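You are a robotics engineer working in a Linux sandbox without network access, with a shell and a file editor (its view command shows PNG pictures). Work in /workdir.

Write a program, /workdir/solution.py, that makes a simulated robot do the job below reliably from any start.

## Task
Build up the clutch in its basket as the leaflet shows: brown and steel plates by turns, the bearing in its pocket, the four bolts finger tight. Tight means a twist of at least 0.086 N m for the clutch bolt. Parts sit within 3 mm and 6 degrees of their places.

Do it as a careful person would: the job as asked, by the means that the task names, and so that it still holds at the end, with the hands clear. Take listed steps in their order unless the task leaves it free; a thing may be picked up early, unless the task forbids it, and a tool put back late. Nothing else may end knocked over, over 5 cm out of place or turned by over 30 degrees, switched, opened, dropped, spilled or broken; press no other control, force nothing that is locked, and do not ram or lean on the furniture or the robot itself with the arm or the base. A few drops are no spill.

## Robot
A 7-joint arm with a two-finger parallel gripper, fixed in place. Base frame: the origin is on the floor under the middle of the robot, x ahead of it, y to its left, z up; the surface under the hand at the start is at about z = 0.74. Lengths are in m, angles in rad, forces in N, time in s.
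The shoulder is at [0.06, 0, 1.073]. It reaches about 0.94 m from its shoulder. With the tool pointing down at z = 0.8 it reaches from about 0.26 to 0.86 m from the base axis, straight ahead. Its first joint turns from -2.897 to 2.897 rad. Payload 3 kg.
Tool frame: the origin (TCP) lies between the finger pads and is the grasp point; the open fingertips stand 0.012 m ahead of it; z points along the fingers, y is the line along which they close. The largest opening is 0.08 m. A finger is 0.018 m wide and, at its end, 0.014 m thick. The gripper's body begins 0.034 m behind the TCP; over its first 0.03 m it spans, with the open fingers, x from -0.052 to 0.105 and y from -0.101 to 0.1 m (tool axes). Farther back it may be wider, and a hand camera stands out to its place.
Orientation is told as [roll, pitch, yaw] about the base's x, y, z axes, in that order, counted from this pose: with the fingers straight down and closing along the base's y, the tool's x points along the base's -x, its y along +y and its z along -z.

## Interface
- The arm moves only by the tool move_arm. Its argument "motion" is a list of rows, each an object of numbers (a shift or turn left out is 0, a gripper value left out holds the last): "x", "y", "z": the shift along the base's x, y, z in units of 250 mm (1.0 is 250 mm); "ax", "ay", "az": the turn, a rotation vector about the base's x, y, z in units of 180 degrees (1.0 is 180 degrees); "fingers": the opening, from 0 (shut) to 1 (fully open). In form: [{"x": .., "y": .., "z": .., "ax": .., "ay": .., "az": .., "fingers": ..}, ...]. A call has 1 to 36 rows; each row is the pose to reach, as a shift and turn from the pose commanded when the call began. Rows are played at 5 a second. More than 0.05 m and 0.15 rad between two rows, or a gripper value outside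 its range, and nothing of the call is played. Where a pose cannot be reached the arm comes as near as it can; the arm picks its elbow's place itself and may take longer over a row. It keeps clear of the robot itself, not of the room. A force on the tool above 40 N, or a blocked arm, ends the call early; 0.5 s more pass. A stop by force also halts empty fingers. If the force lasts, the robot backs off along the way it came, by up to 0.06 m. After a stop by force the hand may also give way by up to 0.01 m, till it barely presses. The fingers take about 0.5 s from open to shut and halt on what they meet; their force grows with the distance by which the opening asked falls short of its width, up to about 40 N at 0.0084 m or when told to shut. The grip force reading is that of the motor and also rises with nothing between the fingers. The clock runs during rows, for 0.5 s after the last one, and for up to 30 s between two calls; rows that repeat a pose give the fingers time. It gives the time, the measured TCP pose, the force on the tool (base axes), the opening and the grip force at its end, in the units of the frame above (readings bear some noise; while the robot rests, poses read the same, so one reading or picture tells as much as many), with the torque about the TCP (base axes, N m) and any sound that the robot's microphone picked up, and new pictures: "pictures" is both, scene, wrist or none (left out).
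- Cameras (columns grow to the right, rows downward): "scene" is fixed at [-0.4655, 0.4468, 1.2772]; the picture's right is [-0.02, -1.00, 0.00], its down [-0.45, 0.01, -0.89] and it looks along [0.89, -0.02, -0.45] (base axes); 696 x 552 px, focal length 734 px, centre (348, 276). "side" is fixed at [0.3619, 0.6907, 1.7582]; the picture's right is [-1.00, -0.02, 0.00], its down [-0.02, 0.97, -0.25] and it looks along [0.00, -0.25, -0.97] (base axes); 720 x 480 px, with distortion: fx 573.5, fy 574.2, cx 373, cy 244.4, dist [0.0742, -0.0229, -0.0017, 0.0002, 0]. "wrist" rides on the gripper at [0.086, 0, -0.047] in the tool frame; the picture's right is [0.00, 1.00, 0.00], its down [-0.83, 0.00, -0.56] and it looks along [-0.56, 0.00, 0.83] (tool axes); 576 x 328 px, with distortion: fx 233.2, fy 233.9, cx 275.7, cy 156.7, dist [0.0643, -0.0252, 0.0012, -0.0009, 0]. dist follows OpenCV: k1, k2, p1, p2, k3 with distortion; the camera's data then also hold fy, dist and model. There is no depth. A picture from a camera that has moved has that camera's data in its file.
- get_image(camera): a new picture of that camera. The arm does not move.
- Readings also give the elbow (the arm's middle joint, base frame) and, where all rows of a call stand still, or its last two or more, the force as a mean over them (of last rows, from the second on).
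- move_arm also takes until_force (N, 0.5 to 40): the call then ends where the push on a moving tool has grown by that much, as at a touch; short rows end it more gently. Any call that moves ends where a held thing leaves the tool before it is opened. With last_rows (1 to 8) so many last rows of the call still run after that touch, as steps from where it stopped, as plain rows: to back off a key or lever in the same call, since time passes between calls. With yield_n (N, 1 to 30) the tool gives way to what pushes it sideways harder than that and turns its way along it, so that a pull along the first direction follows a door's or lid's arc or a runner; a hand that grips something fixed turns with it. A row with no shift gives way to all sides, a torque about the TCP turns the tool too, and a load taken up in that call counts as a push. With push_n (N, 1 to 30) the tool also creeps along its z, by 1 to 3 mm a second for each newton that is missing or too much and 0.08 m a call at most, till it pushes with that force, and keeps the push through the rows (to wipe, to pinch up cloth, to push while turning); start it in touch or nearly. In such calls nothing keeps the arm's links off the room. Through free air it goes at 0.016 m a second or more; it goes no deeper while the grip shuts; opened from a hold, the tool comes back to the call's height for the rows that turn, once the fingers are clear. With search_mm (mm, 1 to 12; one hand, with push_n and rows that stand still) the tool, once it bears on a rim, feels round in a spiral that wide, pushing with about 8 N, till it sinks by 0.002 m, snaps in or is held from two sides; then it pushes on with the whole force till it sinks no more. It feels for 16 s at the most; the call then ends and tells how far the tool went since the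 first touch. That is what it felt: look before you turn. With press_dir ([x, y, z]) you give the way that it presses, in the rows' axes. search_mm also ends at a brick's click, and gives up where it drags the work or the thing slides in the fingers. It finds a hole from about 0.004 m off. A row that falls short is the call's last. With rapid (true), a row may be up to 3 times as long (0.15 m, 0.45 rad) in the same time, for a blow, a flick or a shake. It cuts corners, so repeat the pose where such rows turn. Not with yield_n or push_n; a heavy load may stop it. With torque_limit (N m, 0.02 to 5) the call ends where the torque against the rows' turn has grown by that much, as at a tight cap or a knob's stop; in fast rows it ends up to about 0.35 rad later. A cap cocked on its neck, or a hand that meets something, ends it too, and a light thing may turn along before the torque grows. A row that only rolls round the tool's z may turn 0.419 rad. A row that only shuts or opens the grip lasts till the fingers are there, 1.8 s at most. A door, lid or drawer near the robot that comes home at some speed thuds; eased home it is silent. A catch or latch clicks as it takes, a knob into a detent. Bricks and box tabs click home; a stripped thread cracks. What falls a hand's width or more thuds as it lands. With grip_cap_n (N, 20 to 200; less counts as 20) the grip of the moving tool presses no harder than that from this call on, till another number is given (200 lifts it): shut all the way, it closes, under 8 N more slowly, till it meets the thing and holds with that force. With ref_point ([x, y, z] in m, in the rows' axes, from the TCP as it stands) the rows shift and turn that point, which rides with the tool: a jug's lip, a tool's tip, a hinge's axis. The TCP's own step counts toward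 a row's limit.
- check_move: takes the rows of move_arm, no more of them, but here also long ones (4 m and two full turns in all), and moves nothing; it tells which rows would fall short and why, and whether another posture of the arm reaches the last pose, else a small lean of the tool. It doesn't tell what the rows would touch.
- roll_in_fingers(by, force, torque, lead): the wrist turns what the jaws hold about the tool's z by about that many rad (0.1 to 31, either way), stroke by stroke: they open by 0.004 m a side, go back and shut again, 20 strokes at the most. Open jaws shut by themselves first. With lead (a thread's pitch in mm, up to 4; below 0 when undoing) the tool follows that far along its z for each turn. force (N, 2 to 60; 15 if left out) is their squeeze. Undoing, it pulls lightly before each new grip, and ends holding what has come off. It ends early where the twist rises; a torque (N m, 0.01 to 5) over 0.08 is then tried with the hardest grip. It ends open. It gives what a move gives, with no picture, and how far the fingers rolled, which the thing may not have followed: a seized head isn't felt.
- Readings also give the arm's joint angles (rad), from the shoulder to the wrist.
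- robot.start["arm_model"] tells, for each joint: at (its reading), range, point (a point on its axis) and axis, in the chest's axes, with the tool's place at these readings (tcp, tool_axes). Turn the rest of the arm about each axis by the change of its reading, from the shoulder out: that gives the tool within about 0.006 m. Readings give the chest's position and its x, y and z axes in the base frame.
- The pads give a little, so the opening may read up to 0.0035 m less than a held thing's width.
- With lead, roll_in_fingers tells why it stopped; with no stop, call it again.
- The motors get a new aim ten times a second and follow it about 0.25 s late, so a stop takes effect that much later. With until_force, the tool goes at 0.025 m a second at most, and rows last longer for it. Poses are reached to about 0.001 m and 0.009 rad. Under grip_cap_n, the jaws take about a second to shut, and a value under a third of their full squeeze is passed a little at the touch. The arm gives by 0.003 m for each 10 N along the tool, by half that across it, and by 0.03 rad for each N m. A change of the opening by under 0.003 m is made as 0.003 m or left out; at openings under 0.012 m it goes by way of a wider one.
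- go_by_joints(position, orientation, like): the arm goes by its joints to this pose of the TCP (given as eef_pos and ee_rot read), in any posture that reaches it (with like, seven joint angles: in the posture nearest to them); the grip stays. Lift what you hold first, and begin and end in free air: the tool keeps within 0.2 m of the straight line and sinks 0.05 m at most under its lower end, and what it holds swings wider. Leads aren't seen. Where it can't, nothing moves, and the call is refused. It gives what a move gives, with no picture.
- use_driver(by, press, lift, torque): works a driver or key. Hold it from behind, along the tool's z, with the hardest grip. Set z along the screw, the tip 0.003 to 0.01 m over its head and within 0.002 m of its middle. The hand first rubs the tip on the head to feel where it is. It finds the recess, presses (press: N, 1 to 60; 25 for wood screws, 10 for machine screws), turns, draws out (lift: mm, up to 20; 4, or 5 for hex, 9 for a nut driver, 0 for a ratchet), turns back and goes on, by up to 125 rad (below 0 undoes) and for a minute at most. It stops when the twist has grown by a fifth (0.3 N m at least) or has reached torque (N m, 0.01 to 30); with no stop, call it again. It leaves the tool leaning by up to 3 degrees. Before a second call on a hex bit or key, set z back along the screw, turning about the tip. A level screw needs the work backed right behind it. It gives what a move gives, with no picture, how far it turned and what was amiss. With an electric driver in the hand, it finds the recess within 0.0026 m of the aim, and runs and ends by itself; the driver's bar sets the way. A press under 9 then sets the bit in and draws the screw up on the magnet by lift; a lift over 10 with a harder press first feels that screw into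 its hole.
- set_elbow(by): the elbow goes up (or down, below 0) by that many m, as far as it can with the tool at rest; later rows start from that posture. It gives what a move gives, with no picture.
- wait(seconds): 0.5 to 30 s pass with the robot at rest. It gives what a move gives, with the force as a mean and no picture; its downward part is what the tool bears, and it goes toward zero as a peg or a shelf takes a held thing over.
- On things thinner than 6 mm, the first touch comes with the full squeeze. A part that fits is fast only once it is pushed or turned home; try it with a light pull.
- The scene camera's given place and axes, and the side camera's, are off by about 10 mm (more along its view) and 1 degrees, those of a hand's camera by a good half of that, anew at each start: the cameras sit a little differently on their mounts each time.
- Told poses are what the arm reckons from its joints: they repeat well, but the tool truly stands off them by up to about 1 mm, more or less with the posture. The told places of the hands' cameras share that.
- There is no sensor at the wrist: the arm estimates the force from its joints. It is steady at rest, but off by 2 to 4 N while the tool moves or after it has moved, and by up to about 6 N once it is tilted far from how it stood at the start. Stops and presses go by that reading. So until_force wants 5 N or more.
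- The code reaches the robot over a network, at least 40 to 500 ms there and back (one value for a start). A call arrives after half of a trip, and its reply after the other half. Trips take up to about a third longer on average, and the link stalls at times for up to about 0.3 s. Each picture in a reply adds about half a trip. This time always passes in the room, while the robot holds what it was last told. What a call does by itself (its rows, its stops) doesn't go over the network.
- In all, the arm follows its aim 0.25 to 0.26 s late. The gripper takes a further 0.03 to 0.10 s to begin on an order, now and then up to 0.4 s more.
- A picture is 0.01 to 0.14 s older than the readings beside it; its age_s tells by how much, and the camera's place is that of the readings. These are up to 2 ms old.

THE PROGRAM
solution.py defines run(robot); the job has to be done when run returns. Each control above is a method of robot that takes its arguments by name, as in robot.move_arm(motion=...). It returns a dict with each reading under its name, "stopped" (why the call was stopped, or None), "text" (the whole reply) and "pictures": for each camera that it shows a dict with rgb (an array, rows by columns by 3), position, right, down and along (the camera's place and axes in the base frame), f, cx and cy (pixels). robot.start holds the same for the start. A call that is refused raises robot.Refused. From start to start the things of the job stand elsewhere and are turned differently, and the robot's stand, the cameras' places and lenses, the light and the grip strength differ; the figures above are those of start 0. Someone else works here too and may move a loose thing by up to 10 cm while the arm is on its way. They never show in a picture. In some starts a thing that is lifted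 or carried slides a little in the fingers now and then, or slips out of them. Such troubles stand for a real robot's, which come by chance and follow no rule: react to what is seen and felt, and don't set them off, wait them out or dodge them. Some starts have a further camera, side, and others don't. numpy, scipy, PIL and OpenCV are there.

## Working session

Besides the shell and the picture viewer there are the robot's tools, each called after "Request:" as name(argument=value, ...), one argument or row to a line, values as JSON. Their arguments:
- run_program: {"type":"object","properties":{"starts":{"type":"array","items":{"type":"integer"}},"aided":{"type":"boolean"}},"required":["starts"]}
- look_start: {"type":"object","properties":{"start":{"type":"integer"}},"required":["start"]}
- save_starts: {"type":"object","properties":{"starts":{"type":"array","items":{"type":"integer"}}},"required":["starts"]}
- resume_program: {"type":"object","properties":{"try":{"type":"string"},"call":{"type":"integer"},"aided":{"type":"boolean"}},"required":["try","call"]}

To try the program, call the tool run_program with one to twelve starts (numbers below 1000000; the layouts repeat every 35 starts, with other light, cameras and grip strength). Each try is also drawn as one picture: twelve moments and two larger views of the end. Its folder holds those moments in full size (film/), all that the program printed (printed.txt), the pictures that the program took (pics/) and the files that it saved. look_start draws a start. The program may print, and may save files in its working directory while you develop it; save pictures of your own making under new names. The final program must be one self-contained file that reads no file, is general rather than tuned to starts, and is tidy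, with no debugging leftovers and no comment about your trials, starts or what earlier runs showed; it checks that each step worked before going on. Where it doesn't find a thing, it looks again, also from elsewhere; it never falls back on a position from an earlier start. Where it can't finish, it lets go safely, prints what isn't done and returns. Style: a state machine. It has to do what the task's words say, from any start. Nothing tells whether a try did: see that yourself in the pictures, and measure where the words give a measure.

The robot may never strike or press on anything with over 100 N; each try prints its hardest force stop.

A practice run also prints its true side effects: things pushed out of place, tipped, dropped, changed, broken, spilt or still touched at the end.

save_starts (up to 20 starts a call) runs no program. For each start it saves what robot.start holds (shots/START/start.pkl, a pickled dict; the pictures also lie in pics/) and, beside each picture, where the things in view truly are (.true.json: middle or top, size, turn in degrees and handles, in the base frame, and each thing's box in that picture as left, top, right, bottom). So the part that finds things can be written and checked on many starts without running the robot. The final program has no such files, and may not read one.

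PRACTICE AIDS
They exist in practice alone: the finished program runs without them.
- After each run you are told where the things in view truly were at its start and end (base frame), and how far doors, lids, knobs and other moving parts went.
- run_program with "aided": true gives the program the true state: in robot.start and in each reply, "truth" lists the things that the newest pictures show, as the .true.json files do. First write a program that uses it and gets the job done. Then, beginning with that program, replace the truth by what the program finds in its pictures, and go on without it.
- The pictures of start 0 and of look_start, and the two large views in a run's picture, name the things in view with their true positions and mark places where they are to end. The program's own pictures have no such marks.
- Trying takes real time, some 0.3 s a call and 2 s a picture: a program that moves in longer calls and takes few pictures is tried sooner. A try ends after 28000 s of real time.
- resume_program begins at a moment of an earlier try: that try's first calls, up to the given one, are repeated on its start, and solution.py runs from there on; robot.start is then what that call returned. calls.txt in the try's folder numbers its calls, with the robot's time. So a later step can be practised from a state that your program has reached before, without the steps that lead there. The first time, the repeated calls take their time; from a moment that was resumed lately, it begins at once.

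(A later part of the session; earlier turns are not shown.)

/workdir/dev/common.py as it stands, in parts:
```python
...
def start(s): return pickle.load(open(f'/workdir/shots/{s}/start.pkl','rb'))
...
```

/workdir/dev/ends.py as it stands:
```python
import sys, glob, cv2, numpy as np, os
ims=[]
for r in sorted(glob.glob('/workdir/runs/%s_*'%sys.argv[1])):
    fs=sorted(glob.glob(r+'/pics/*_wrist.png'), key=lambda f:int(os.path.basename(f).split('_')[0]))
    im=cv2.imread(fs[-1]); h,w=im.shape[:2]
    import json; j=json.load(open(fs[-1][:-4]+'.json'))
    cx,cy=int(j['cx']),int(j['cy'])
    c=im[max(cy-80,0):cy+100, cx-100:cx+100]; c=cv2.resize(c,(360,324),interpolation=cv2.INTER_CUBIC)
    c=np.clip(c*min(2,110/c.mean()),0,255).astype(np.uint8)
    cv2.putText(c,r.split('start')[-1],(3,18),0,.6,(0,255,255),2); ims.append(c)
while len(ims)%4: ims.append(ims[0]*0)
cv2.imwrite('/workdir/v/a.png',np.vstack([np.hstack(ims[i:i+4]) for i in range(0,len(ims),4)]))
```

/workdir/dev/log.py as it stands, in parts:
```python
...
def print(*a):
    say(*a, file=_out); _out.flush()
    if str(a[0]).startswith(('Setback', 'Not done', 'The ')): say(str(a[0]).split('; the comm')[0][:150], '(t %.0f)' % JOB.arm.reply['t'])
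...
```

View /workdir/v/a.png

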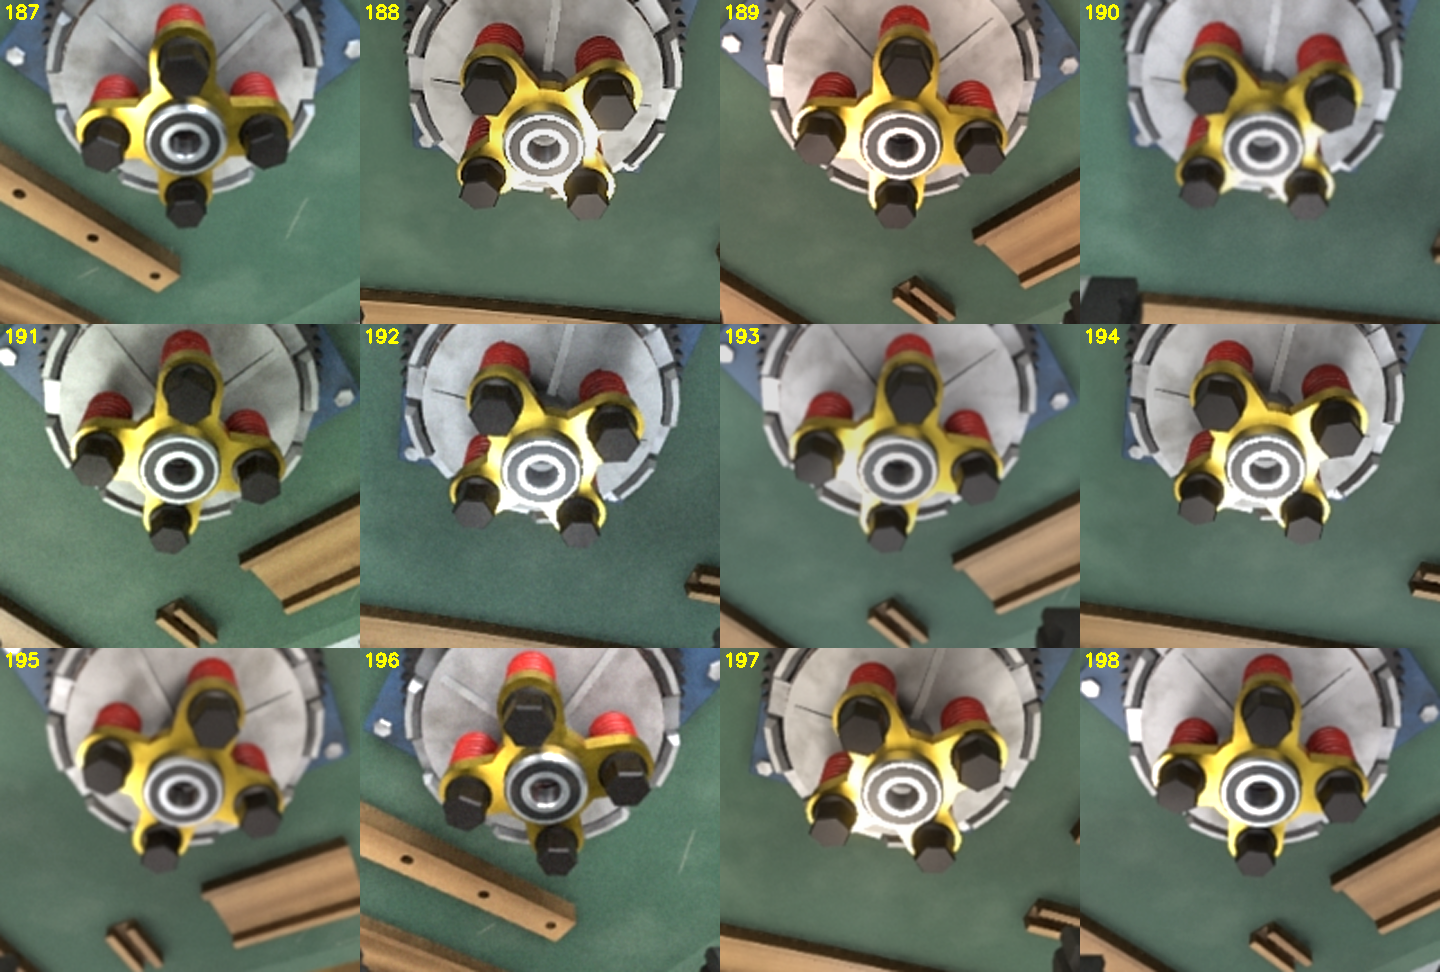

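Request:
run_program(
  starts=[199,200,201,202,203,204,205,206,207,208,209],
)

```text
start 199: the program ran to its end; ended at 2031 s after 980 calls; force stops 0; side effects: none; picture: runs/055_start199/film.png
truly, at the start (base frame, m): friction plate middle [0.387, 0.378, 0.752], turned -45.0 degrees; steel plate middle [0.578, 0.194, 0.749], turned -29.0 degrees; friction plate middle [0.231, 0.535, 0.752], turned -45.0 degrees; steel plate middle [0.665, 0.294, 0.751], turned -45.0 degrees; friction plate middle [0.325, 0.629, 0.752], turned -45.0 degrees; steel plate middle [0.711, 0.42, 0.751], turned -41.0 degrees; friction plate middle [0.419, 0.723, 0.752], turned -45.0 degrees; pressure plate middle [0.61, 0.583, 0.749], turned -43.0 degrees; clutch spring middle [0.508, 0.672, 0.752], turned -11.0 degrees; clutch spring middle [0.457, 0.582, 0.752], turned -89.0 degrees; clutch spring middle [0.71, 0.536, 0.752], turned -73.0 degrees; clutch spring middle [0.537, 0.648, 0.752], turned 52.0 degrees; lifter plate middle [0.329, 0.483, 0.75], turned -34.0 degrees; release bearing middle [0.51, 0.315, 0.745], turned 144.0 degrees; clutch bolt middle [0.534, 0.354, 0.755], turned -45.0 degrees; clutch bolt middle [0.52, 0.417, 0.749], turned -18.0 degrees
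truly, at the end (base frame, m): friction plate middle [0.491, 0.482, 0.767], turned 45.0 degrees; steel plate middle [0.492, 0.482, 0.77], turned -44.0 degrees; friction plate middle [0.491, 0.481, 0.772], turned -45.0 degrees; steel plate middle [0.491, 0.481, 0.78], turned 45.0 degrees; friction plate middle [0.492, 0.482, 0.777], turned -45.0 degrees; steel plate middle [0.492, 0.482, 0.775], turned 45.0 degrees; friction plate middle [0.491, 0.482, 0.782], turned -45.0 degrees; pressure plate middle [0.491, 0.481, 0.793], turned -135.0 degrees; clutch spring middle [0.491, 0.457, 0.801], turned -10.0 degrees; clutch spring middle [0.466, 0.482, 0.801], turned -74.0 degrees; clutch spring middle [0.516, 0.481, 0.801], turned -28.0 degrees; clutch spring middle [0.491, 0.506, 0.801], turned 37.0 degrees; lifter plate middle [0.491, 0.482, 0.816], turned 45.0 degrees; release bearing middle [0.491, 0.482, 0.82], turned 168.0 degrees; clutch bolt middle [0.491, 0.507, 0.818], turned -118.0 degrees; clutch bolt middle [0.491, 0.457, 0.818], turned -47.0 degrees
The bearing has slid in the fingers.
The clutch is built up and its bolts are tight.

start 200: the program ran to its end; ended at 2137 s after 1060 calls; force stops 0; side effects: none; picture: runs/055_start200/film.png
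truly, at the start (base frame, m): friction plate middle [0.423, 0.342, 0.752], turned -45.0 degrees; steel plate middle [0.58, 0.17, 0.751], turned -45.0 degrees; friction plate middle [0.271, 0.498, 0.752], turned -47.0 degrees; steel plate middle [0.67, 0.27, 0.751], turned -45.0 degrees; friction plate middle [0.362, 0.597, 0.752], turned -47.0 degrees; steel plate middle [0.8, 0.364, 0.747], turned -43.0 degrees; friction plate middle [0.455, 0.688, 0.752], turned -45.0 degrees; pressure plate middle [0.605, 0.554, 0.749], turned 48.0 degrees; clutch spring middle [0.468, 0.574, 0.752], turned -79.0 degrees; clutch spring middle [0.396, 0.507, 0.752], turned 50.0 degrees; clutch spring middle [0.639, 0.481, 0.752], turned -179.0 degrees; clutch spring middle [0.526, 0.637, 0.752], turned -159.0 degrees; lifter plate middle [0.344, 0.42, 0.753], turned -46.0 degrees; release bearing middle [0.473, 0.259, 0.745], turned -11.0 degrees; clutch bolt middle [0.542, 0.254, 0.748], turned -77.0 degrees; clutch bolt middle [0.589, 0.367, 0.748], turned 57.0 degrees
truly, at the end (base frame, m): friction plate middle [0.527, 0.446, 0.767], turned -45.0 degrees; steel plate middle [0.527, 0.446, 0.77], turned -135.0 degrees; friction plate middle [0.526, 0.446, 0.772], turned -135.0 degrees; steel plate middle [0.526, 0.446, 0.775], turned -135.0 degrees; friction plate middle [0.526, 0.446, 0.777], turned -135.0 degrees; steel plate middle [0.527, 0.447, 0.78], turned 134.0 degrees; friction plate middle [0.527, 0.447, 0.782], turned -135.0 degrees; pressure plate middle [0.527, 0.446, 0.793], turned -135.0 degrees; clutch spring middle [0.527, 0.472, 0.801], turned -78.0 degrees; clutch spring middle [0.502, 0.446, 0.801], turned 36.0 degrees; clutch spring middle [0.526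, 0.421, 0.801], turned -162.0 degrees; clutch spring middle [0.552, 0.446, 0.801], turned -20.0 degrees; lifter plate middle [0.526, 0.446, 0.816], turned -135.0 degrees; release bearing middle [0.526, 0.446, 0.82], turned -42.0 degrees; clutch bolt middle [0.527, 0.471, 0.818], turned -56.0 degrees; clutch bolt middle [0.527, 0.421, 0.818], turned -54.0 degrees
Setback: the arm was stopped on its way: stopped in row 14: the held thing left the tool; the commanded pose is now the measured one
Setback: the spring does not sit in its place
The clutch is built up and its bolts are tight.

start 201: the program ran to its end; ended at 1586 s after 879 calls; force stops 0; side effects: none; picture: runs/055_start201/film.png
truly, at the start (base frame, m): friction plate middle [0.262, 0.456, 0.752], turned -46.0 degrees; steel plate middle [0.399, 0.283, 0.751], turned -50.0 degrees; friction plate middle [0.088, 0.603, 0.752], turned -45.0 degrees; steel plate middle [0.497, 0.375, 0.751], turned -45.0 degrees; friction plate middle [0.187, 0.698, 0.752], turned -46.0 degrees; steel plate middle [0.595, 0.445, 0.751], turned -43.0 degrees; friction plate middle [0.326, 0.754, 0.747], turned -43.0 degrees; pressure plate middle [0.471, 0.618, 0.749], turned 139.0 degrees; clutch spring middle [0.354, 0.345, 0.752], turned -46.0 degrees; clutch spring middle [0.551, 0.571, 0.752], turned -138.0 degrees; clutch spring middle [0.265, 0.622, 0.752], turned -97.0 degrees; clutch spring middle [0.338, 0.649, 0.752], turned 12.0 degrees; lifter plate middle [0.168, 0.524, 0.753], turned -65.0 degrees; release bearing middle [0.297, 0.338, 0.745], turned 139.0 degrees; clutch bolt middle [0.331, 0.406, 0.748], turned 62.0 degrees; clutch bolt middle [0.383, 0.384, 0.748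], turned -28.0 degrees
truly, at the end (base frame, m): friction plate middle [0.35, 0.553, 0.767], turned 0.0 degrees; steel plate middle [0.35, 0.552, 0.77], turned -45.0 degrees; friction plate middle [0.35, 0.553, 0.772], turned -45.0 degrees; steel plate middle [0.35, 0.552, 0.775], turned -45.0 degrees; friction plate middle [0.35, 0.553, 0.777], turned -45.0 degrees; steel plate middle [0.35, 0.552, 0.78], turned 45.0 degrees; friction plate middle [0.35, 0.553, 0.782], turned -45.0 degrees; pressure plate middle [0.349, 0.553, 0.793], turned 45.0 degrees; clutch spring middle [0.325, 0.553, 0.801], turned -31.0 degrees; clutch spring middle [0.375, 0.552, 0.801], turned -122.0 degrees; clutch spring middle [0.35, 0.577, 0.801], turned -98.0 degrees; clutch spring middle [0.35, 0.527, 0.801], turned -18.0 degrees; lifter plate middle [0.349, 0.552, 0.816], turned -135.0 degrees; release bearing middle [0.349, 0.552, 0.82], turned 135.0 degrees; clutch bolt middle [0.35, 0.577, 0.818], turned -37.0 degrees; clutch bolt middle [0.35, 0.527, 0.818], turned -16.0 degrees
The clutch is built up and its bolts are tight.

start 202: the program ran to its end; ended at 1850 s after 1047 calls; force stops 0; side effects: none; picture: runs/055_start202/film.png
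truly, at the start (base frame, m): friction plate middle [0.317, 0.448, 0.752], turned -45.0 degrees; steel plate middle [0.449, 0.295, 0.747], turned -40.0 degrees; friction plate middle [0.161, 0.606, 0.752], turned -45.0 degrees; steel plate middle [0.564, 0.376, 0.751], turned -45.0 degrees; friction plate middle [0.255, 0.7, 0.752], turned -45.0 degrees; steel plate middle [0.689, 0.497, 0.748], turned -51.0 degrees; friction plate middle [0.397, 0.807, 0.748], turned -39.0 degrees; pressure plate middle [0.518, 0.65, 0.749], turned -45.0 degrees; clutch spring middle [0.328, 0.346, 0.752], turned -46.0 degrees; clutch spring middle [0.184, 0.499, 0.752], turned 50.0 degrees; clutch spring middle [0.347, 0.597, 0.752], turned 127.0 degrees; clutch spring middle [0.486, 0.737, 0.752], turned 47.0 degrees; lifter plate middle [0.233, 0.528, 0.753], turned -55.0 degrees; release bearing middle [0.421, 0.397, 0.745], turned 37.0 degrees; clutch bolt middle [0.386, 0.483, 0.748], turned 149.0 degrees; clutch bolt middle [0.467, 0.489, 0.748], turned -130.0 degrees
truly, at the end (base frame, m): friction plate middle [0.421, 0.552, 0.767], turned 45.0 degrees; steel plate middle [0.421, 0.552, 0.78], turned 45.0 degrees; friction plate middle [0.42, 0.552, 0.772], turned -45.0 degrees; steel plate middle [0.421, 0.552, 0.77], turned -45.0 degrees; friction plate middle [0.421, 0.552, 0.777], turned -45.0 degrees; steel plate middle [0.42, 0.552, 0.775], turned 0.0 degrees; friction plate middle [0.421, 0.552, 0.782], turned -135.0 degrees; pressure plate middle [0.421, 0.552, 0.793], turned -135.0 degrees; clutch spring middle [0.395, 0.553, 0.801], turned -31.0 degrees; clutch spring middle [0.42, 0.577, 0.801], turned 34.0 degrees; clutch spring middle [0.421, 0.528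, 0.801], turned -114.0 degrees; clutch spring middle [0.445, 0.552, 0.801], turned -73.0 degrees; lifter plate middle [0.42, 0.552, 0.816], turned 45.0 degrees; release bearing middle [0.42, 0.552, 0.82], turned 76.0 degrees; clutch bolt middle [0.421, 0.577, 0.818], turned -73.0 degrees; clutch bolt middle [0.421, 0.527, 0.818], turned -71.0 degrees
Setback: the hand was stopped on its way up: stopped in row 4: the held thing left the tool; the commanded pose is now the measured one
Setback: the bolt does not get tight
The clutch is built up and its bolts are tight.

start 203: the program ran to its end; ended at 2194 s after 1043 calls; force stops 0; side effects: none; picture: runs/055_start203/film.png
truly, at the start (base frame, m): friction plate middle [0.47, 0.372, 0.752], turned -47.0 degrees; steel plate middle [0.619, 0.216, 0.751], turned -48.0 degrees; friction plate middle [0.302, 0.535, 0.752], turned -45.0 degrees; steel plate middle [0.706, 0.305, 0.751], turned -45.0 degrees; friction plate middle [0.4, 0.636, 0.752], turned -45.0 degrees; steel plate middle [0.787, 0.422, 0.747], turned -50.0 degrees; friction plate middle [0.49, 0.723, 0.752], turned -45.0 degrees; pressure plate middle [0.66, 0.579, 0.749], turned -45.0 degrees; clutch spring middle [0.343, 0.393, 0.752], turned -81.0 degrees; clutch spring middle [0.673, 0.482, 0.752], turned -165.0 degrees; clutch spring middle [0.558, 0.34, 0.752], turned 6.0 degrees; clutch spring middle [0.454, 0.557, 0.752], turned -16.0 degrees; lifter plate middle [0.431, 0.483, 0.743], turned -69.0 degrees; release bearing middle [0.52, 0.298, 0.745], turned 55.0 degrees; clutch bolt middle [0.591, 0.315, 0.748], turned 96.0 degrees; clutch bolt middle [0.64, 0.39, 0.755], turned -45.0 degrees
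truly, at the end (base frame, m): friction plate middle [0.562, 0.482, 0.767], turned -45.0 degrees; steel plate middle [0.563, 0.482, 0.77], turned -135.0 degrees; friction plate middle [0.562, 0.481, 0.772], turned -135.0 degrees; steel plate middle [0.562, 0.482, 0.775], turned -135.0 degrees; friction plate middle [0.562, 0.481, 0.777], turned -135.0 degrees; steel plate middle [0.562, 0.482, 0.78], turned -45.0 degrees; friction plate middle [0.563, 0.481, 0.782], turned -180.0 degrees; pressure plate middle [0.562, 0.481, 0.793], turned 135.0 degrees; clutch spring middle [0.536, 0.482, 0.801], turned -97.0 degrees; clutch spring middle [0.586, 0.482, 0.801], turned -120.0 degrees; clutch spring middle [0.562, 0.507, 0.801], turned 19.0 degrees; clutch spring middle [0.562, 0.456, 0.801], turned -31.0 degrees; lifter plate middle [0.562, 0.482, 0.816], turned -45.0 degrees; release bearing middle [0.562, 0.482, 0.82], turned -20.0 degrees; clutch bolt middle [0.562, 0.457, 0.818], turned -59.0 degrees; clutch bolt middle [0.562, 0.507, 0.818], turned -43.0 degrees
Setback: the arm was stopped on its way: stopped in row 8: the held thing left the tool; the commanded pose is now the measured one
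Setback: the bearing does not sit in its place
Setback: the arm was stopped on its way: stopped in row 14: the held thing left the tool; the commanded pose is now the measured one
The clutch is built up and its bolts are tight.

start 204: the program ran to its end; ended at 1965 s after 1090 calls; force stops 0; side effects: none; picture: runs/055_start204/film.png
truly, at the start (base frame, m): friction plate middle [0.445, 0.411, 0.75], turned -45.0 degrees; steel plate middle [0.611, 0.247, 0.751], turned -45.0 degrees; friction plate middle [0.268, 0.566, 0.752], turned -45.0 degrees; steel plate middle [0.67, 0.341, 0.751], turned -45.0 degrees; friction plate middle [0.376, 0.656, 0.752], turned -42.0 degrees; steel plate middle [0.78, 0.416, 0.751], turned -46.0 degrees; friction plate middle [0.469, 0.747, 0.752], turned -45.0 degrees; pressure plate middle [0.604, 0.604, 0.749], turned 153.0 degrees; clutch spring middle [0.498, 0.642, 0.752], turned -128.0 degrees; clutch spring middle [0.386, 0.35, 0.752], turned -2.0 degrees; clutch spring middle [0.644, 0.52, 0.752], turned -15.0 degrees; clutch spring middle [0.521, 0.674, 0.752], turned 117.0 degrees; lifter plate middle [0.331, 0.483, 0.753], turned -55.0 degrees; release bearing middle [0.479, 0.289, 0.745], turned 108.0 degrees; clutch bolt middle [0.575, 0.336, 0.748], turned -26.0 degrees; clutch bolt middle [0.615, 0.38, 0.748], turned -146.0 degrees
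truly, at the end (base frame, m): friction plate middle [0.526, 0.517, 0.772], turned 0.0 degrees; steel plate middle [0.526, 0.517, 0.77], turned 46.0 degrees; friction plate middle [0.527, 0.517, 0.767], turned -45.0 degrees; steel plate middle [0.526, 0.517, 0.775], turned -45.0 degrees; friction plate middle [0.527, 0.517, 0.777], turned 45.0 degrees; steel plate middle [0.527, 0.517, 0.78], turned -135.0 degrees; friction plate middle [0.527, 0.517, 0.782], turned -135.0 degrees; pressure plate middle [0.527, 0.517, 0.793], turned 45.0 degrees; clutch spring middle [0.527, 0.542, 0.801], turned -98.0 degrees; clutch spring middle [0.501, 0.516, 0.801], turned 58.0 degrees; clutch spring middle [0.527, 0.492, 0.801], turned -60.0 degrees; clutch spring middle [0.552, 0.517, 0.801], turned 147.0 degrees; lifter plate middle [0.526, 0.517, 0.816], turned 45.0 degrees; release bearing middle [0.526, 0.517, 0.82], turned 166.0 degrees; clutch bolt middle [0.527, 0.542, 0.818], turned -40.0 degrees; clutch bolt middle [0.502, 0.517, 0.818], turned 165.0 degrees
Setback: the hand was stopped on its way up: stopped in row 4: the held thing left the tool; the commanded pose is now the measured one
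Setback: the bolt is not where it was
Setback: the arm was stopped on its way: stopped in row 17: the held thing left the tool; the commanded pose is now the measured one
The clutch is built up and its bolts are tight.

start 205: the program ran to its end; ended at 1803 s after 915 calls; force stops 0; side effects: none; picture: runs/055_start205/film.png
truly, at the start (base frame, m): friction plate middle [0.541, 0.047, 0.752], turned -91.0 degrees; steel plate middle [0.52, -0.136, 0.748], turned -92.0 degrees; friction plate middle [0.542, 0.265, 0.752], turned -90.0 degrees; steel plate middle [0.665, -0.183, 0.751], turned -90.0 degrees; friction plate middle [0.681, 0.265, 0.752], turned -88.0 degrees; steel plate middle [0.802, -0.178, 0.751], turned -93.0 degrees; friction plate middle [0.808, 0.265, 0.752], turned -90.0 degrees; pressure plate middle [0.811, -0.006, 0.749], turned 0.0 degrees; clutch spring middle [0.851, 0.15, 0.752], turned 106.0 degrees; clutch spring middle [0.691, 0.167, 0.752], turned 164.0 degrees; clutch spring middle [0.712, -0.098, 0.752], turned 86.0 degrees; clutch spring middle [0.598, -0.079, 0.752], turned -32.0 degrees; lifter plate middle [0.505, 0.153, 0.75], turned -84.0 degrees; release bearing middle [0.548, -0.042, 0.745], turned 161.0 degrees; clutch bolt middle [0.613, -0.034, 0.748], turned 142.0 degrees; clutch bolt middle [0.678, -0.077, 0.755], turned -90.0 degrees
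truly, at the end (base frame, m): friction plate middle [0.688, 0.043, 0.767], turned 0.0 degrees; steel plate middle [0.688, 0.043, 0.77], turned -90.0 degrees; friction plate middle [0.688, 0.043, 0.772], turned -91.0 degrees; steel plate middle [0.689, 0.043, 0.775], turned -90.0 degrees; friction plate middle [0.689, 0.043, 0.777], turned -90.0 degrees; steel plate middle [0.688, 0.043, 0.78], turned -90.0 degrees; friction plate middle [0.688, 0.044, 0.782], turned -90.0 degrees; pressure plate middle [0.688, 0.043, 0.793], turned -90.0 degrees; clutch spring middle [0.706, 0.026, 0.801], turned 91.0 degrees; clutch spring middle [0.705, 0.061, 0.801], turned 149.0 degrees; clutch spring middle [0.671, 0.025, 0.801], turned 57.0 degrees; clutch spring middle [0.67, 0.061, 0.801], turned -17.0 degrees; lifter plate middle [0.687, 0.043, 0.816], turned 0.0 degrees; release bearing middle [0.688, 0.043, 0.82], turned -155.0 degrees; clutch bolt middle [0.67, 0.061, 0.818], turned -159.0 degrees; clutch bolt middle [0.706, 0.061, 0.818], turned -154.0 degrees
Setback: the bolt is not where it was
The clutch is built up and its bolts are tight.

start 206: the program ran to its end; ended at 1704 s after 932 calls; force stops 0; side effects: none; picture: runs/055_start206/film.png
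truly, at the start (base frame, m): friction plate middle [0.281, 0.413, 0.752], turned -45.0 degrees; steel plate middle [0.459, 0.217, 0.749], turned -30.0 degrees; friction plate middle [0.125, 0.571, 0.752], turned -45.0 degrees; steel plate middle [0.526, 0.336, 0.751], turned -44.0 degrees; friction plate middle [0.219, 0.665, 0.752], turned -45.0 degrees; steel plate middle [0.657, 0.478, 0.748], turned -37.0 degrees; friction plate middle [0.309, 0.758, 0.752], turned -45.0 degrees; pressure plate middle [0.398, 0.654, 0.749], turned -159.0 degrees; clutch spring middle [0.498, 0.557, 0.752], turned -83.0 degrees; clutch spring middle [0.487, 0.62, 0.752], turned -8.0 degrees; clutch spring middle [0.461, 0.734, 0.752], turned 25.0 degrees; clutch spring middle [0.307, 0.596, 0.752], turned 87.0 degrees; lifter plate middle [0.173, 0.469, 0.75], turned -53.0 degrees; release bearing middle [0.342, 0.225, 0.745], turned 173.0 degrees; clutch bolt middle [0.385, 0.425, 0.748], turned -134.0 degrees; clutch bolt middle [0.478, 0.4, 0.748], turned -82.0 degrees
truly, at the end (base frame, m): friction plate middle [0.385, 0.517, 0.767], turned 45.0 degrees; steel plate middle [0.385, 0.517, 0.775], turned 0.0 degrees; friction plate middle [0.385, 0.517, 0.772], turned -45.0 degrees; steel plate middle [0.386, 0.517, 0.77], turned -45.0 degrees; friction plate middle [0.385, 0.517, 0.777], turned -45.0 degrees; steel plate middle [0.385, 0.517, 0.78], turned -45.0 degrees; friction plate middle [0.385, 0.517, 0.782], turned -45.0 degrees; pressure plate middle [0.386, 0.517, 0.793], turned -135.0 degrees; clutch spring middle [0.385, 0.542, 0.801], turned -54.0 degrees; clutch spring middle [0.385, 0.491, 0.801], turned -8.0 degrees; clutch spring middle [0.411,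 0.516, 0.801], turned 85.0 degrees; clutch spring middle [0.361, 0.517, 0.801], turned 102.0 degrees; lifter plate middle [0.385, 0.517, 0.816], turned 45.0 degrees; release bearing middle [0.384, 0.517, 0.82], turned 174.0 degrees; clutch bolt middle [0.385, 0.492, 0.818], turned -33.0 degrees; clutch bolt middle [0.36, 0.517, 0.818], turned -39.0 degrees
Setback: the bolt is not where it was
The clutch is built up and its bolts are tight.

start 207: the program ran to its end; ended at 1607 s after 880 calls; force stops 0; side effects: none; picture: runs/055_start207/film.png
truly, at the start (base frame, m): friction plate middle [0.314, 0.381, 0.752], turned -51.0 degrees; steel plate middle [0.476, 0.217, 0.751], turned -45.0 degrees; friction plate middle [0.148, 0.522, 0.752], turned -45.0 degrees; steel plate middle [0.555, 0.295, 0.751], turned -38.0 degrees; friction plate middle [0.299, 0.595, 0.748], turned -42.0 degrees; steel plate middle [0.681, 0.389, 0.747], turned -48.0 degrees; friction plate middle [0.376, 0.725, 0.749], turned -46.0 degrees; pressure plate middle [0.464, 0.621, 0.749], turned -36.0 degrees; clutch spring middle [0.479, 0.334, 0.752], turned 3.0 degrees; clutch spring middle [0.426, 0.271, 0.752], turned 131.0 degrees; clutch spring middle [0.617, 0.54, 0.752], turned -82.0 degrees; clutch spring middle [0.339, 0.513, 0.752], turned -180.0 degrees; lifter plate middle [0.227, 0.442, 0.753], turned -31.0 degrees; release bearing middle [0.369, 0.303, 0.745], turned 125.0 degrees; clutch bolt middle [0.407, 0.346, 0.748], turned -141.0 degrees; clutch bolt middle [0.497, 0.418, 0.748], turned -167.0 degrees
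truly, at the end (base frame, m): friction plate middle [0.421, 0.482, 0.767], turned 45.0 degrees; steel plate middle [0.421, 0.481, 0.77], turned -45.0 degrees; friction plate middle [0.42, 0.482, 0.772], turned -45.0 degrees; steel plate middle [0.421, 0.482, 0.775], turned -45.0 degrees; friction plate middle [0.421, 0.481, 0.777], turned -45.0 degrees; steel plate middle [0.421, 0.481, 0.78], turned 45.0 degrees; friction plate middle [0.421, 0.481, 0.782], turned 45.0 degrees; pressure plate middle [0.421, 0.481, 0.793], turned -135.0 degrees; clutch spring middle [0.42, 0.506, 0.801], turned -13.0 degrees; clutch spring middle [0.395, 0.482, 0.801], turned 160.0 degrees; clutch spring middle [0.446, 0.481, 0.801], turned -52.0 degrees; clutch spring middle [0.42, 0.457, 0.801], turned 150.0 degrees; lifter plate middle [0.42, 0.481, 0.816], turned 45.0 degrees; release bearing middle [0.42, 0.482, 0.82], turned 124.0 degrees; clutch bolt middle [0.421, 0.457, 0.818], turned -42.0 degrees; clutch bolt middle [0.396, 0.482, 0.818], turned -43.0 degrees
The clutch is built up and its bolts are tight.

start 208: the program ran to its end; ended at 1974 s after 937 calls; force stops 0; side effects: none; picture: runs/055_start208/film.png
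truly, at the start (base frame, m): friction plate middle [0.211, 0.411, 0.752], turned -46.0 degrees; steel plate middle [0.366, 0.244, 0.751], turned -50.0 degrees; friction plate middle [0.063, 0.561, 0.752], turned -46.0 degrees; steel plate middle [0.457, 0.332, 0.751], turned -43.0 degrees; friction plate middle [0.143, 0.657, 0.752], turned -43.0 degrees; steel plate middle [0.579, 0.458, 0.749], turned -49.0 degrees; friction plate middle [0.259, 0.77, 0.752], turned -50.0 degrees; pressure plate middle [0.405, 0.614, 0.749], turned -42.0 degrees; clutch spring middle [0.282, 0.646, 0.752], turned 14.0 degrees; clutch spring middle [0.506, 0.605, 0.752], turned 138.0 degrees; clutch spring middle [0.458, 0.56, 0.752], turned 62.0 degrees; clutch spring middle [0.242, 0.618, 0.752], turned -74.0 degrees; lifter plate middle [0.15, 0.502, 0.752], turned -54.0 degrees; release bearing middle [0.258, 0.34, 0.745], turned 146.0 degrees; clutch bolt middle [0.317, 0.375, 0.748], turned 58.0 degrees; clutch bolt middle [0.356, 0.442, 0.748], turned -39.0 degrees
truly, at the end (base frame, m): friction plate middle [0.314, 0.517, 0.767], turned 45.0 degrees; steel plate middle [0.314, 0.517, 0.77], turned -45.0 degrees; friction plate middle [0.314, 0.517, 0.772], turned -45.0 degrees; friction plate middle [0.315, 0.517, 0.777], turned -45.0 degrees; friction plate middle [0.314, 0.517, 0.782], turned -45.0 degrees; pressure plate middle [0.315, 0.516, 0.793], turned -135.0 degrees; clutch spring middle [0.315, 0.541, 0.801], turned -16.0 degrees; clutch spring middle [0.34, 0.516, 0.801], turned -177.0 degrees; clutch spring middle [0.315, 0.491, 0.801], turned 62.0 degrees; clutch spring middle [0.289, 0.517, 0.801], turned -44.0 degrees; lifter plate middle [0.314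, 0.517, 0.816], turned 135.0 degrees; release bearing middle [0.314, 0.517, 0.82], turned 135.0 degrees; clutch bolt middle [0.315, 0.492, 0.818], turned -34.0 degrees; clutch bolt middle [0.29, 0.517, 0.818], turned -113.0 degrees; clutch bolt middle [0.315, 0.542, 0.818], turned -144.0 degrees; clutch bolt middle [0.34, 0.517, 0.818], turned -38.0 degrees
Setback: the lifter plate is not where it was
The clutch is built up and its bolts are tight.

start 209: the program ran to its end; ended at 1894 s after 1018 calls; force stops 0; side effects: none; picture: runs/055_start209/film.png
truly, at the start (base frame, m): friction plate middle [0.438, 0.331, 0.752], turned -88.0 degrees; steel plate middle [0.428, 0.112, 0.751], turned -87.0 degrees; friction plate middle [0.443, 0.551, 0.752], turned -92.0 degrees; steel plate middle [0.565, 0.117, 0.751], turned -90.0 degrees; friction plate middle [0.575, 0.565, 0.752], turned -90.0 degrees; steel plate middle [0.72, 0.147, 0.747], turned -89.0 degrees; friction plate middle [0.708, 0.565, 0.752], turned -90.0 degrees; pressure plate middle [0.73, 0.45, 0.749], turned 177.0 degrees; clutch spring middle [0.388, 0.424, 0.752], turned 88.0 degrees; clutch spring middle [0.542, 0.45, 0.752], turned 0.0 degrees; clutch spring middle [0.688, 0.364, 0.752], turned 62.0 degrees; clutch spring middle [0.733, 0.357, 0.752], turned 128.0 degrees; lifter plate middle [0.44, 0.451, 0.753], turned -92.0 degrees; release bearing middle [0.44, 0.237, 0.745], turned 56.0 degrees; clutch bolt middle [0.534, 0.264, 0.748], turned -55.0 degrees; clutch bolt middle [0.577, 0.268, 0.748], turned -17.0 degrees
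truly, at the end (base frame, m): friction plate middle [0.588, 0.343, 0.767], turned 0.0 degrees; steel plate middle [0.588, 0.343, 0.77], turned -90.0 degrees; friction plate middle [0.588, 0.343, 0.772], turned -180.0 degrees; steel plate middle [0.588, 0.343, 0.775], turned -91.0 degrees; friction plate middle [0.588, 0.343, 0.777], turned -90.0 degrees; steel plate middle [0.588, 0.343, 0.78], turned -45.0 degrees; friction plate middle [0.587, 0.343, 0.782], turned -90.0 degrees; pressure plate middle [0.587, 0.343, 0.793], turned -90.0 degrees; clutch spring middle [0.57, 0.362, 0.801], turned 117.0 degrees; clutch spring middle [0.606, 0.36, 0.801], turned 15.0 degrees; clutch spring middle [0.57, 0.325, 0.801], turned 91.0 degrees; clutch spring middle [0.605, 0.326, 0.801], turned 175.0 degrees; lifter plate middle [0.587, 0.344, 0.816], turned 180.0 degrees; release bearing middle [0.588, 0.344, 0.82], turned 69.0 degrees; clutch bolt middle [0.606, 0.361, 0.818], turned -70.0 degrees; clutch bolt middle [0.57, 0.326, 0.818], turned -68.0 degrees
Setback: the spring is not where it was
The clutch is built up and its bolts are tight.
```

```bash
cd /workdir; python3 dev/ends.py 055; cat runs/055_start202/printed.txt; tail -260 runs/055_start202/calls.txt | awk '{printf "%s %s %s|", $1,$2,substr($4,1,5)} END {print ""}' | fold -w 200 | head -40; ls runs/055_start208/film
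```

```text
Setback: the hand was stopped on its way up: stopped in row 4: the held thing left the tool; the commanded pose is now the measured one
Setback: the bolt does not get tight
The clutch is built up and its bolts are tight.
788 1402.4 get_i|789 1403.9 check|790 1409.1 move_|791 1409.2 get_i|792 1412.4 move_|793 1413.6 move_|794 1415.0 move_|795 1415.2 check|796 1423.0 move_|797 1425.3 move_|798 1426.7 move_|799 1428.5 mo
ve_|800 1429.7 move_|801 1430.8 move_|802 1431.0 check|803 1435.2 move_|804 1436.6 move_|805 1438.5 move_|806 1439.9 move_|807 1442.1 move_|808 1443.2 move_|809 1444.6 move_|810 1444.7 check|811 1446.
7 move_|812 1449.2 move_|813 1450.2 move_|814 1451.4 move_|815 1451.5 check|816 1455.3 move_|817 1457.3 move_|818 1461.0 move_|819 1464.7 move_|820 1467.7 move_|821 1470.7 move_|822 1474.4 move_|823 1
478.1 move_|824 1481.1 move_|825 1484.1 move_|826 1487.8 move_|827 1491.5 move_|828 1495.2 move_|829 1499.1 move_|830 1502.8 move_|831 1506.5 move_|832 1510.2 move_|833 1514.0 move_|834 1517.7 move_|8
35 1521.4 move_|836 1522.6 move_|837 1522.7 check|838 1524.7 move_|839 1526.0 move_|840 1528.0 move_|841 1530.8 move_|842 1533.6 move_|843 1536.3 move_|844 1538.9 move_|845 1541.7 move_|846 1544.4 mov
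e_|847 1547.2 move_|848 1550.0 move_|849 1552.8 move_|850 1555.5 move_|851 1558.3 move_|852 1560.9 move_|853 1562.1 move_|854 1562.2 check|855 1564.2 move_|856 1564.3 get_i|857 1564.7 check|858 1566.4
 move_|859 1566.5 get_i|860 1566.8 check|861 1570.2 move_|862 1571.5 move_|863 1573.5 move_|864 1575.1 move_|865 1576.4 move_|866 1577.8 move_|867 1579.2 move_|868 1580.5 move_|869 1581.9 move_|870 15
84.7 move_|871 1586.3 move_|872 1587.6 move_|873 1589.0 move_|874 1590.4 move_|875 1591.8 move_|876 1593.1 move_|877 1595.9 move_|878 1597.5 move_|879 1598.9 move_|880 1600.2 move_|881 1601.6 move_|88
2 1603.0 move_|883 1604.3 move_|884 1607.1 move_|885 1608.7 move_|886 1610.1 move_|887 1611.5 move_|888 1612.8 move_|889 1614.2 move_|890 1615.6 move_|891 1617.0 move_|892 1618.3 move_|893 1619.7 move
_|894 1621.1 move_|895 1622.5 move_|896 1623.8 move_|897 1625.2 move_|898 1626.6 move_|899 1627.9 move_|900 1629.3 move_|901 1630.5 move_|902 1631.7 move_|903 1631.8 check|904 1635.0 move_|905 1636.9 
move_|906 1638.3 move_|907 1639.9 move_|908 1641.3 move_|909 1642.7 move_|910 1644.0 move_|911 1645.4 move_|912 1646.8 move_|913 1649.5 move_|914 1651.3 move_|915 1652.7 move_|916 1654.0 move_|917 165
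5.4 move_|918 1656.8 move_|919 1658.2 move_|920 1660.8 move_|921 1662.3 move_|922 1663.7 move_|923 1665.1 move_|924 1666.5 move_|925 1667.8 move_|926 1669.2 move_|927 1670.6 move_|928 1672.0 move_|929
 1673.3 move_|930 1674.7 move_|931 1676.1 move_|932 1677.4 move_|933 1678.8 move_|934 1680.2 move_|935 1681.6 move_|936 1682.9 move_|937 1684.1 move_|938 1685.3 move_|939 1685.5 check|940 1691.1 move_
|941 1692.5 move_|942 1694.5 move_|943 1696.0 move_|944 1697.4 move_|945 1698.8 move_|946 1700.2 move_|947 1701.5 move_|948 1702.9 move_|949 1705.5 move_|950 1707.0 move_|951 1708.4 move_|952 1709.8 m
ove_|953 1711.2 move_|954 1712.5 move_|955 1713.9 move_|956 1716.5 move_|957 1718.0 move_|958 1719.4 move_|959 1720.8 move_|960 1722.2 move_|961 1723.5 move_|962 1724.9 move_|963 1727.7 move_|964 1729
.2 move_|965 1730.6 move_|966 1732.0 move_|967 1733.4 move_|968 1734.7 move_|969 1736.1 move_|970 1737.5 move_|971 1738.9 move_|972 1740.2 move_|973 1741.6 move_|974 1743.2 move_|975 1744.8 wait|976 1
745.9 move_|977 1747.1 move_|978 1747.2 check|979 1749.8 move_|980 1751.8 move_|981 1753.1 move_|982 1754.7 move_|983 1756.1 move_|984 1757.4 move_|985 1758.8 move_|986 1760.2 move_|987 1761.5 move_|9
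88 1762.9 move_|989 1764.3 move_|990 1765.7 move_|991 1767.0 move_|992 1768.4 move_|993 1769.8 move_|994 1771.2 move_|995 1772.5 move_|996 1773.9 move_|997 1775.3 move_|998 1776.6 move_|999 1777.8 mov
e_|1000 1778.0 check|1001 1781.1 move_|1002 1782.5 move_|1003 1784.5 move_|1004 1785.9 move_|1005 1787.2 move_|1006 1788.8 move_|1007 1790.2 move_|1008 1791.6 move_|1009 1792.9 move_|1010 1794.3 move_
|1011 1795.7 move_|1012 1798.4 move_|1013 1800.0 move_|1014 1801.4 move_|1015 1802.8 move_|1016 1804.1 move_|1017 1805.5 move_|1018 1806.9 move_|1019 1810.1 move_|1020 1811.7 move_|1021 1813.0 move_|1
022 1814.4 move_|1023 1815.8 move_|1024 1817.1 move_|1025 1818.5 move_|1026 1821.1 move_|1027 1822.7 move_|1028 1824.0 move_|1029 1825.4 move_|1030 1826.8 move_|1031 1828.2 move_|1032 1829.5 move_|103
3 1830.9 move_|1034 1832.3 move_|1035 1833.6 move_|1036 1835.0 move_|1037 1836.4 move_|1038 1837.8 move_|1039 1839.1 move_|1040 1840.5 move_|1041 1841.9 move_|1042 1843.5 move_|1043 1844.6 move_|1044 
1844.8 check|1045 1846.8 move_|1046 1846.8 get_i|1047 1849.8 move_|
00_0s.png
01_57s.png
02_112s.png
03_191s.png
04_306s.png
05_477s.png
06_732s.png
07_903s.png
08_1116s.png
09_1374s.png
10_1691s.png
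11_1974s.png
```

View /workdir/v/a.png

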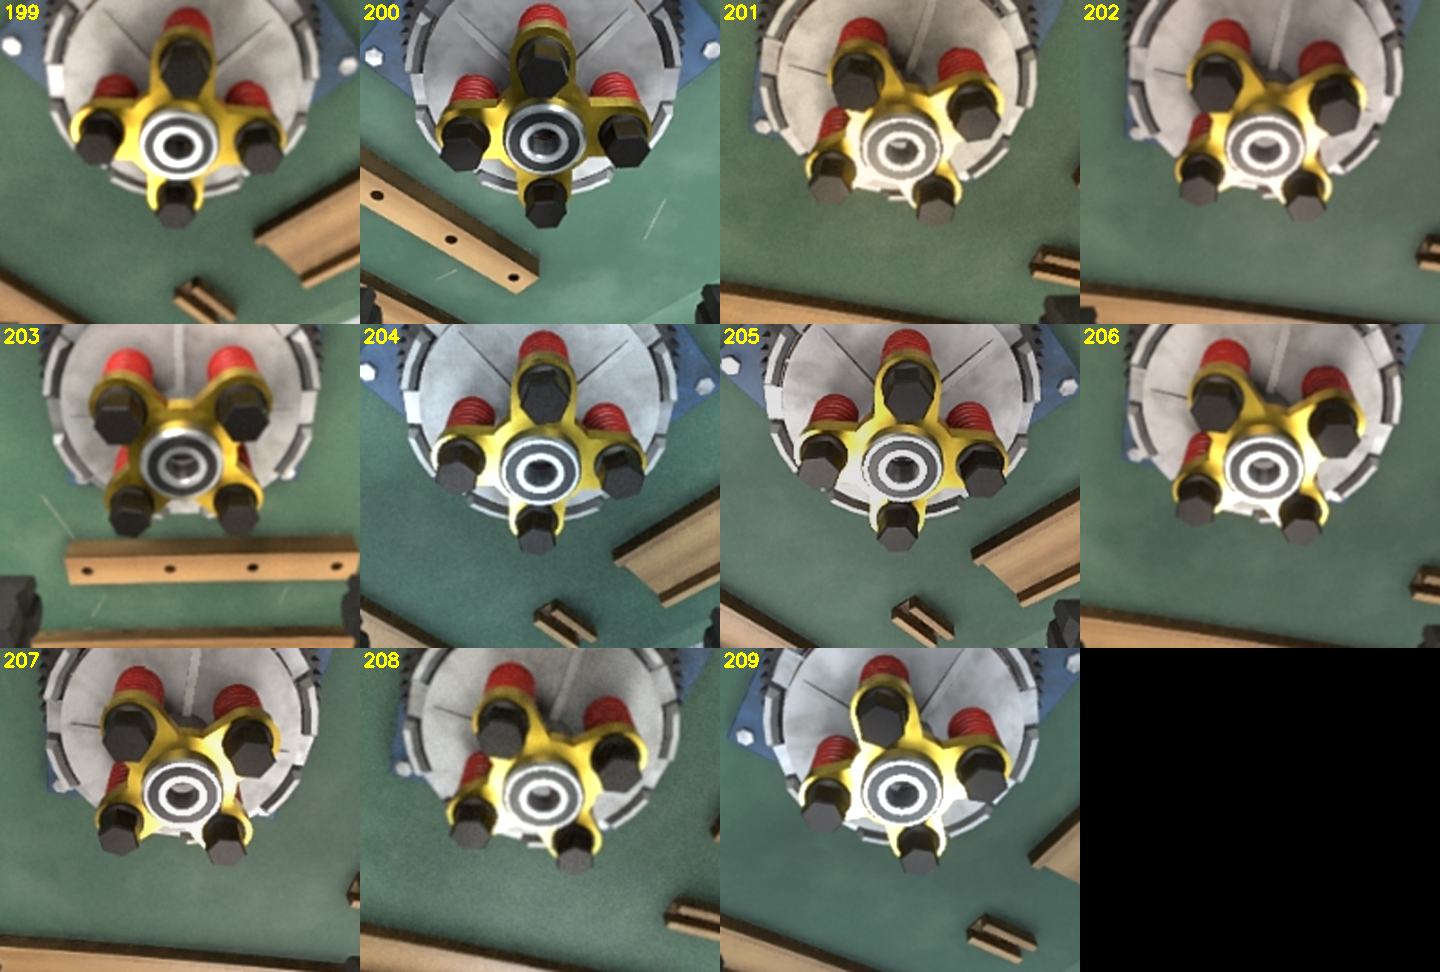

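View /workdir/runs/055_start208/film.png

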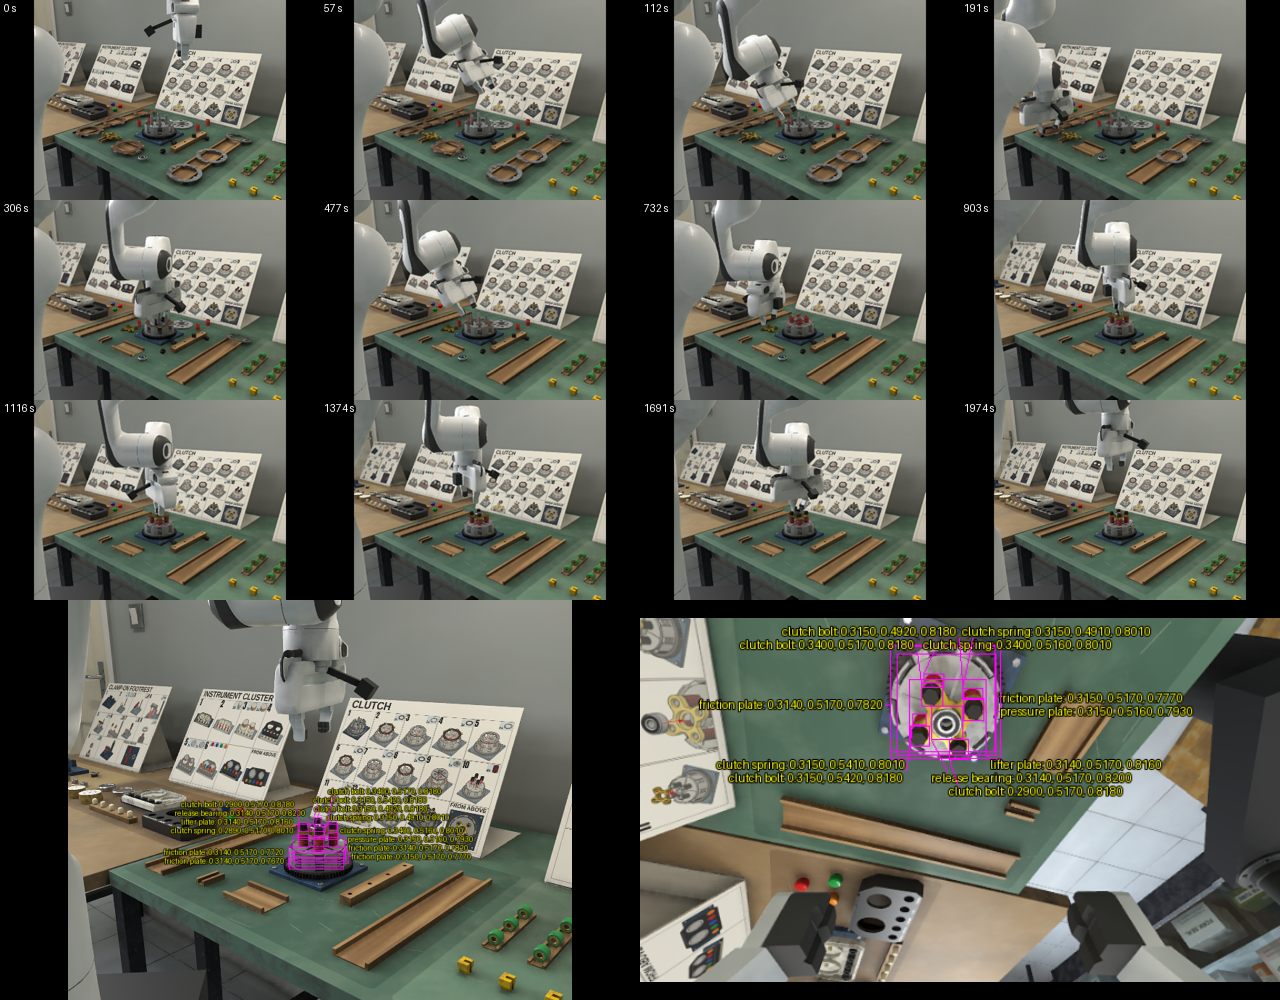

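```bash
cd /workdir/dev; cat torque3.py | head -50; sed -n 968,978p ../runs/055_start202/calls.txt; cat > why.py <<'E'
def run(robot):
    r = robot.wait(seconds=0.5)
    print('before', r['gripper_width'], r['grasp_force'], r['ft_force'], r['ft_torque'], r['eef_pos'], r['ee_rot'], r.get('stops so far'))
    print(robot.start['text'][:900])
E
cp why.py ../solution.py
```

```text
def run(robot):
    global JOB
    r = robot.wait(seconds=0.5); r['pictures'] = robot.get_image(camera='wrist')['pictures']
    class R:
        start = r
        def __getattr__(self, k): return getattr(robot, k)
    JOB = job = Job(R()); arm = job.arm
    job.bench = Bench(flat_pose([0.35080288691764255, 0.4817486706929584, 0.7392428450973925], 0.7853517229796984)); job.bench.note_missing([]); job.pilot = Pilot(arm, job.bench)
    for seat in SEATS[-4:-2]:
        place, middle = seat.place, np.mean(TWIST_RANGE)
        head = job.bench.basket(place)
        outward = heading(head - job.bench.basket.p) - bearing_of(head)
        twist = middle + wrap(outward - middle, np.pi)
        aside = OFF_CENTRE * np.cos(twist - outward)
        job.reach_bolt(place, LOW_TIPS, twist + FLAT / 2, BOLT_FREE, aside)
        rows = []
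        def yaws():
            t = robot.get_image(camera='wrist')['truth']; t = t if isinstance(t, list) else sum((list(v) for v in t.values()), [])
            return [x['yaw'] for x in t if 'bolt' in x['name'] and apart(np.array(x['centre']), head) < 0.005]
        print('YAW', yaws())
        def read():
            return np.mean([robot.wait(seconds=0.5)['ft_torque'][2] for _ in range(3)])
        for j in range(30):
            arm.roll(2 * DEG, BOLT_FREE, aside)
            a = read(); arm.set_fingers(0); b = read(); w = arm.opening
            arm.set_fingers(0.017); c = read()
            print('STEP', j * 2, 'w %.1f twist %.3f %.3f' % (w * 1e3, b - a, b - c), yaws())
        job.let_go()
968 1734.7 s move_arm
969 1736.1 s move_arm
970 1737.5 s move_arm
971 1738.9 s move_arm
972 1740.2 s move_arm
973 1741.6 s move_arm
974 1743.2 s move_arm
975 1744.8 s wait
976 1745.9 s move_arm
977 1747.1 s move_arm
978 1747.2 s check_move
```

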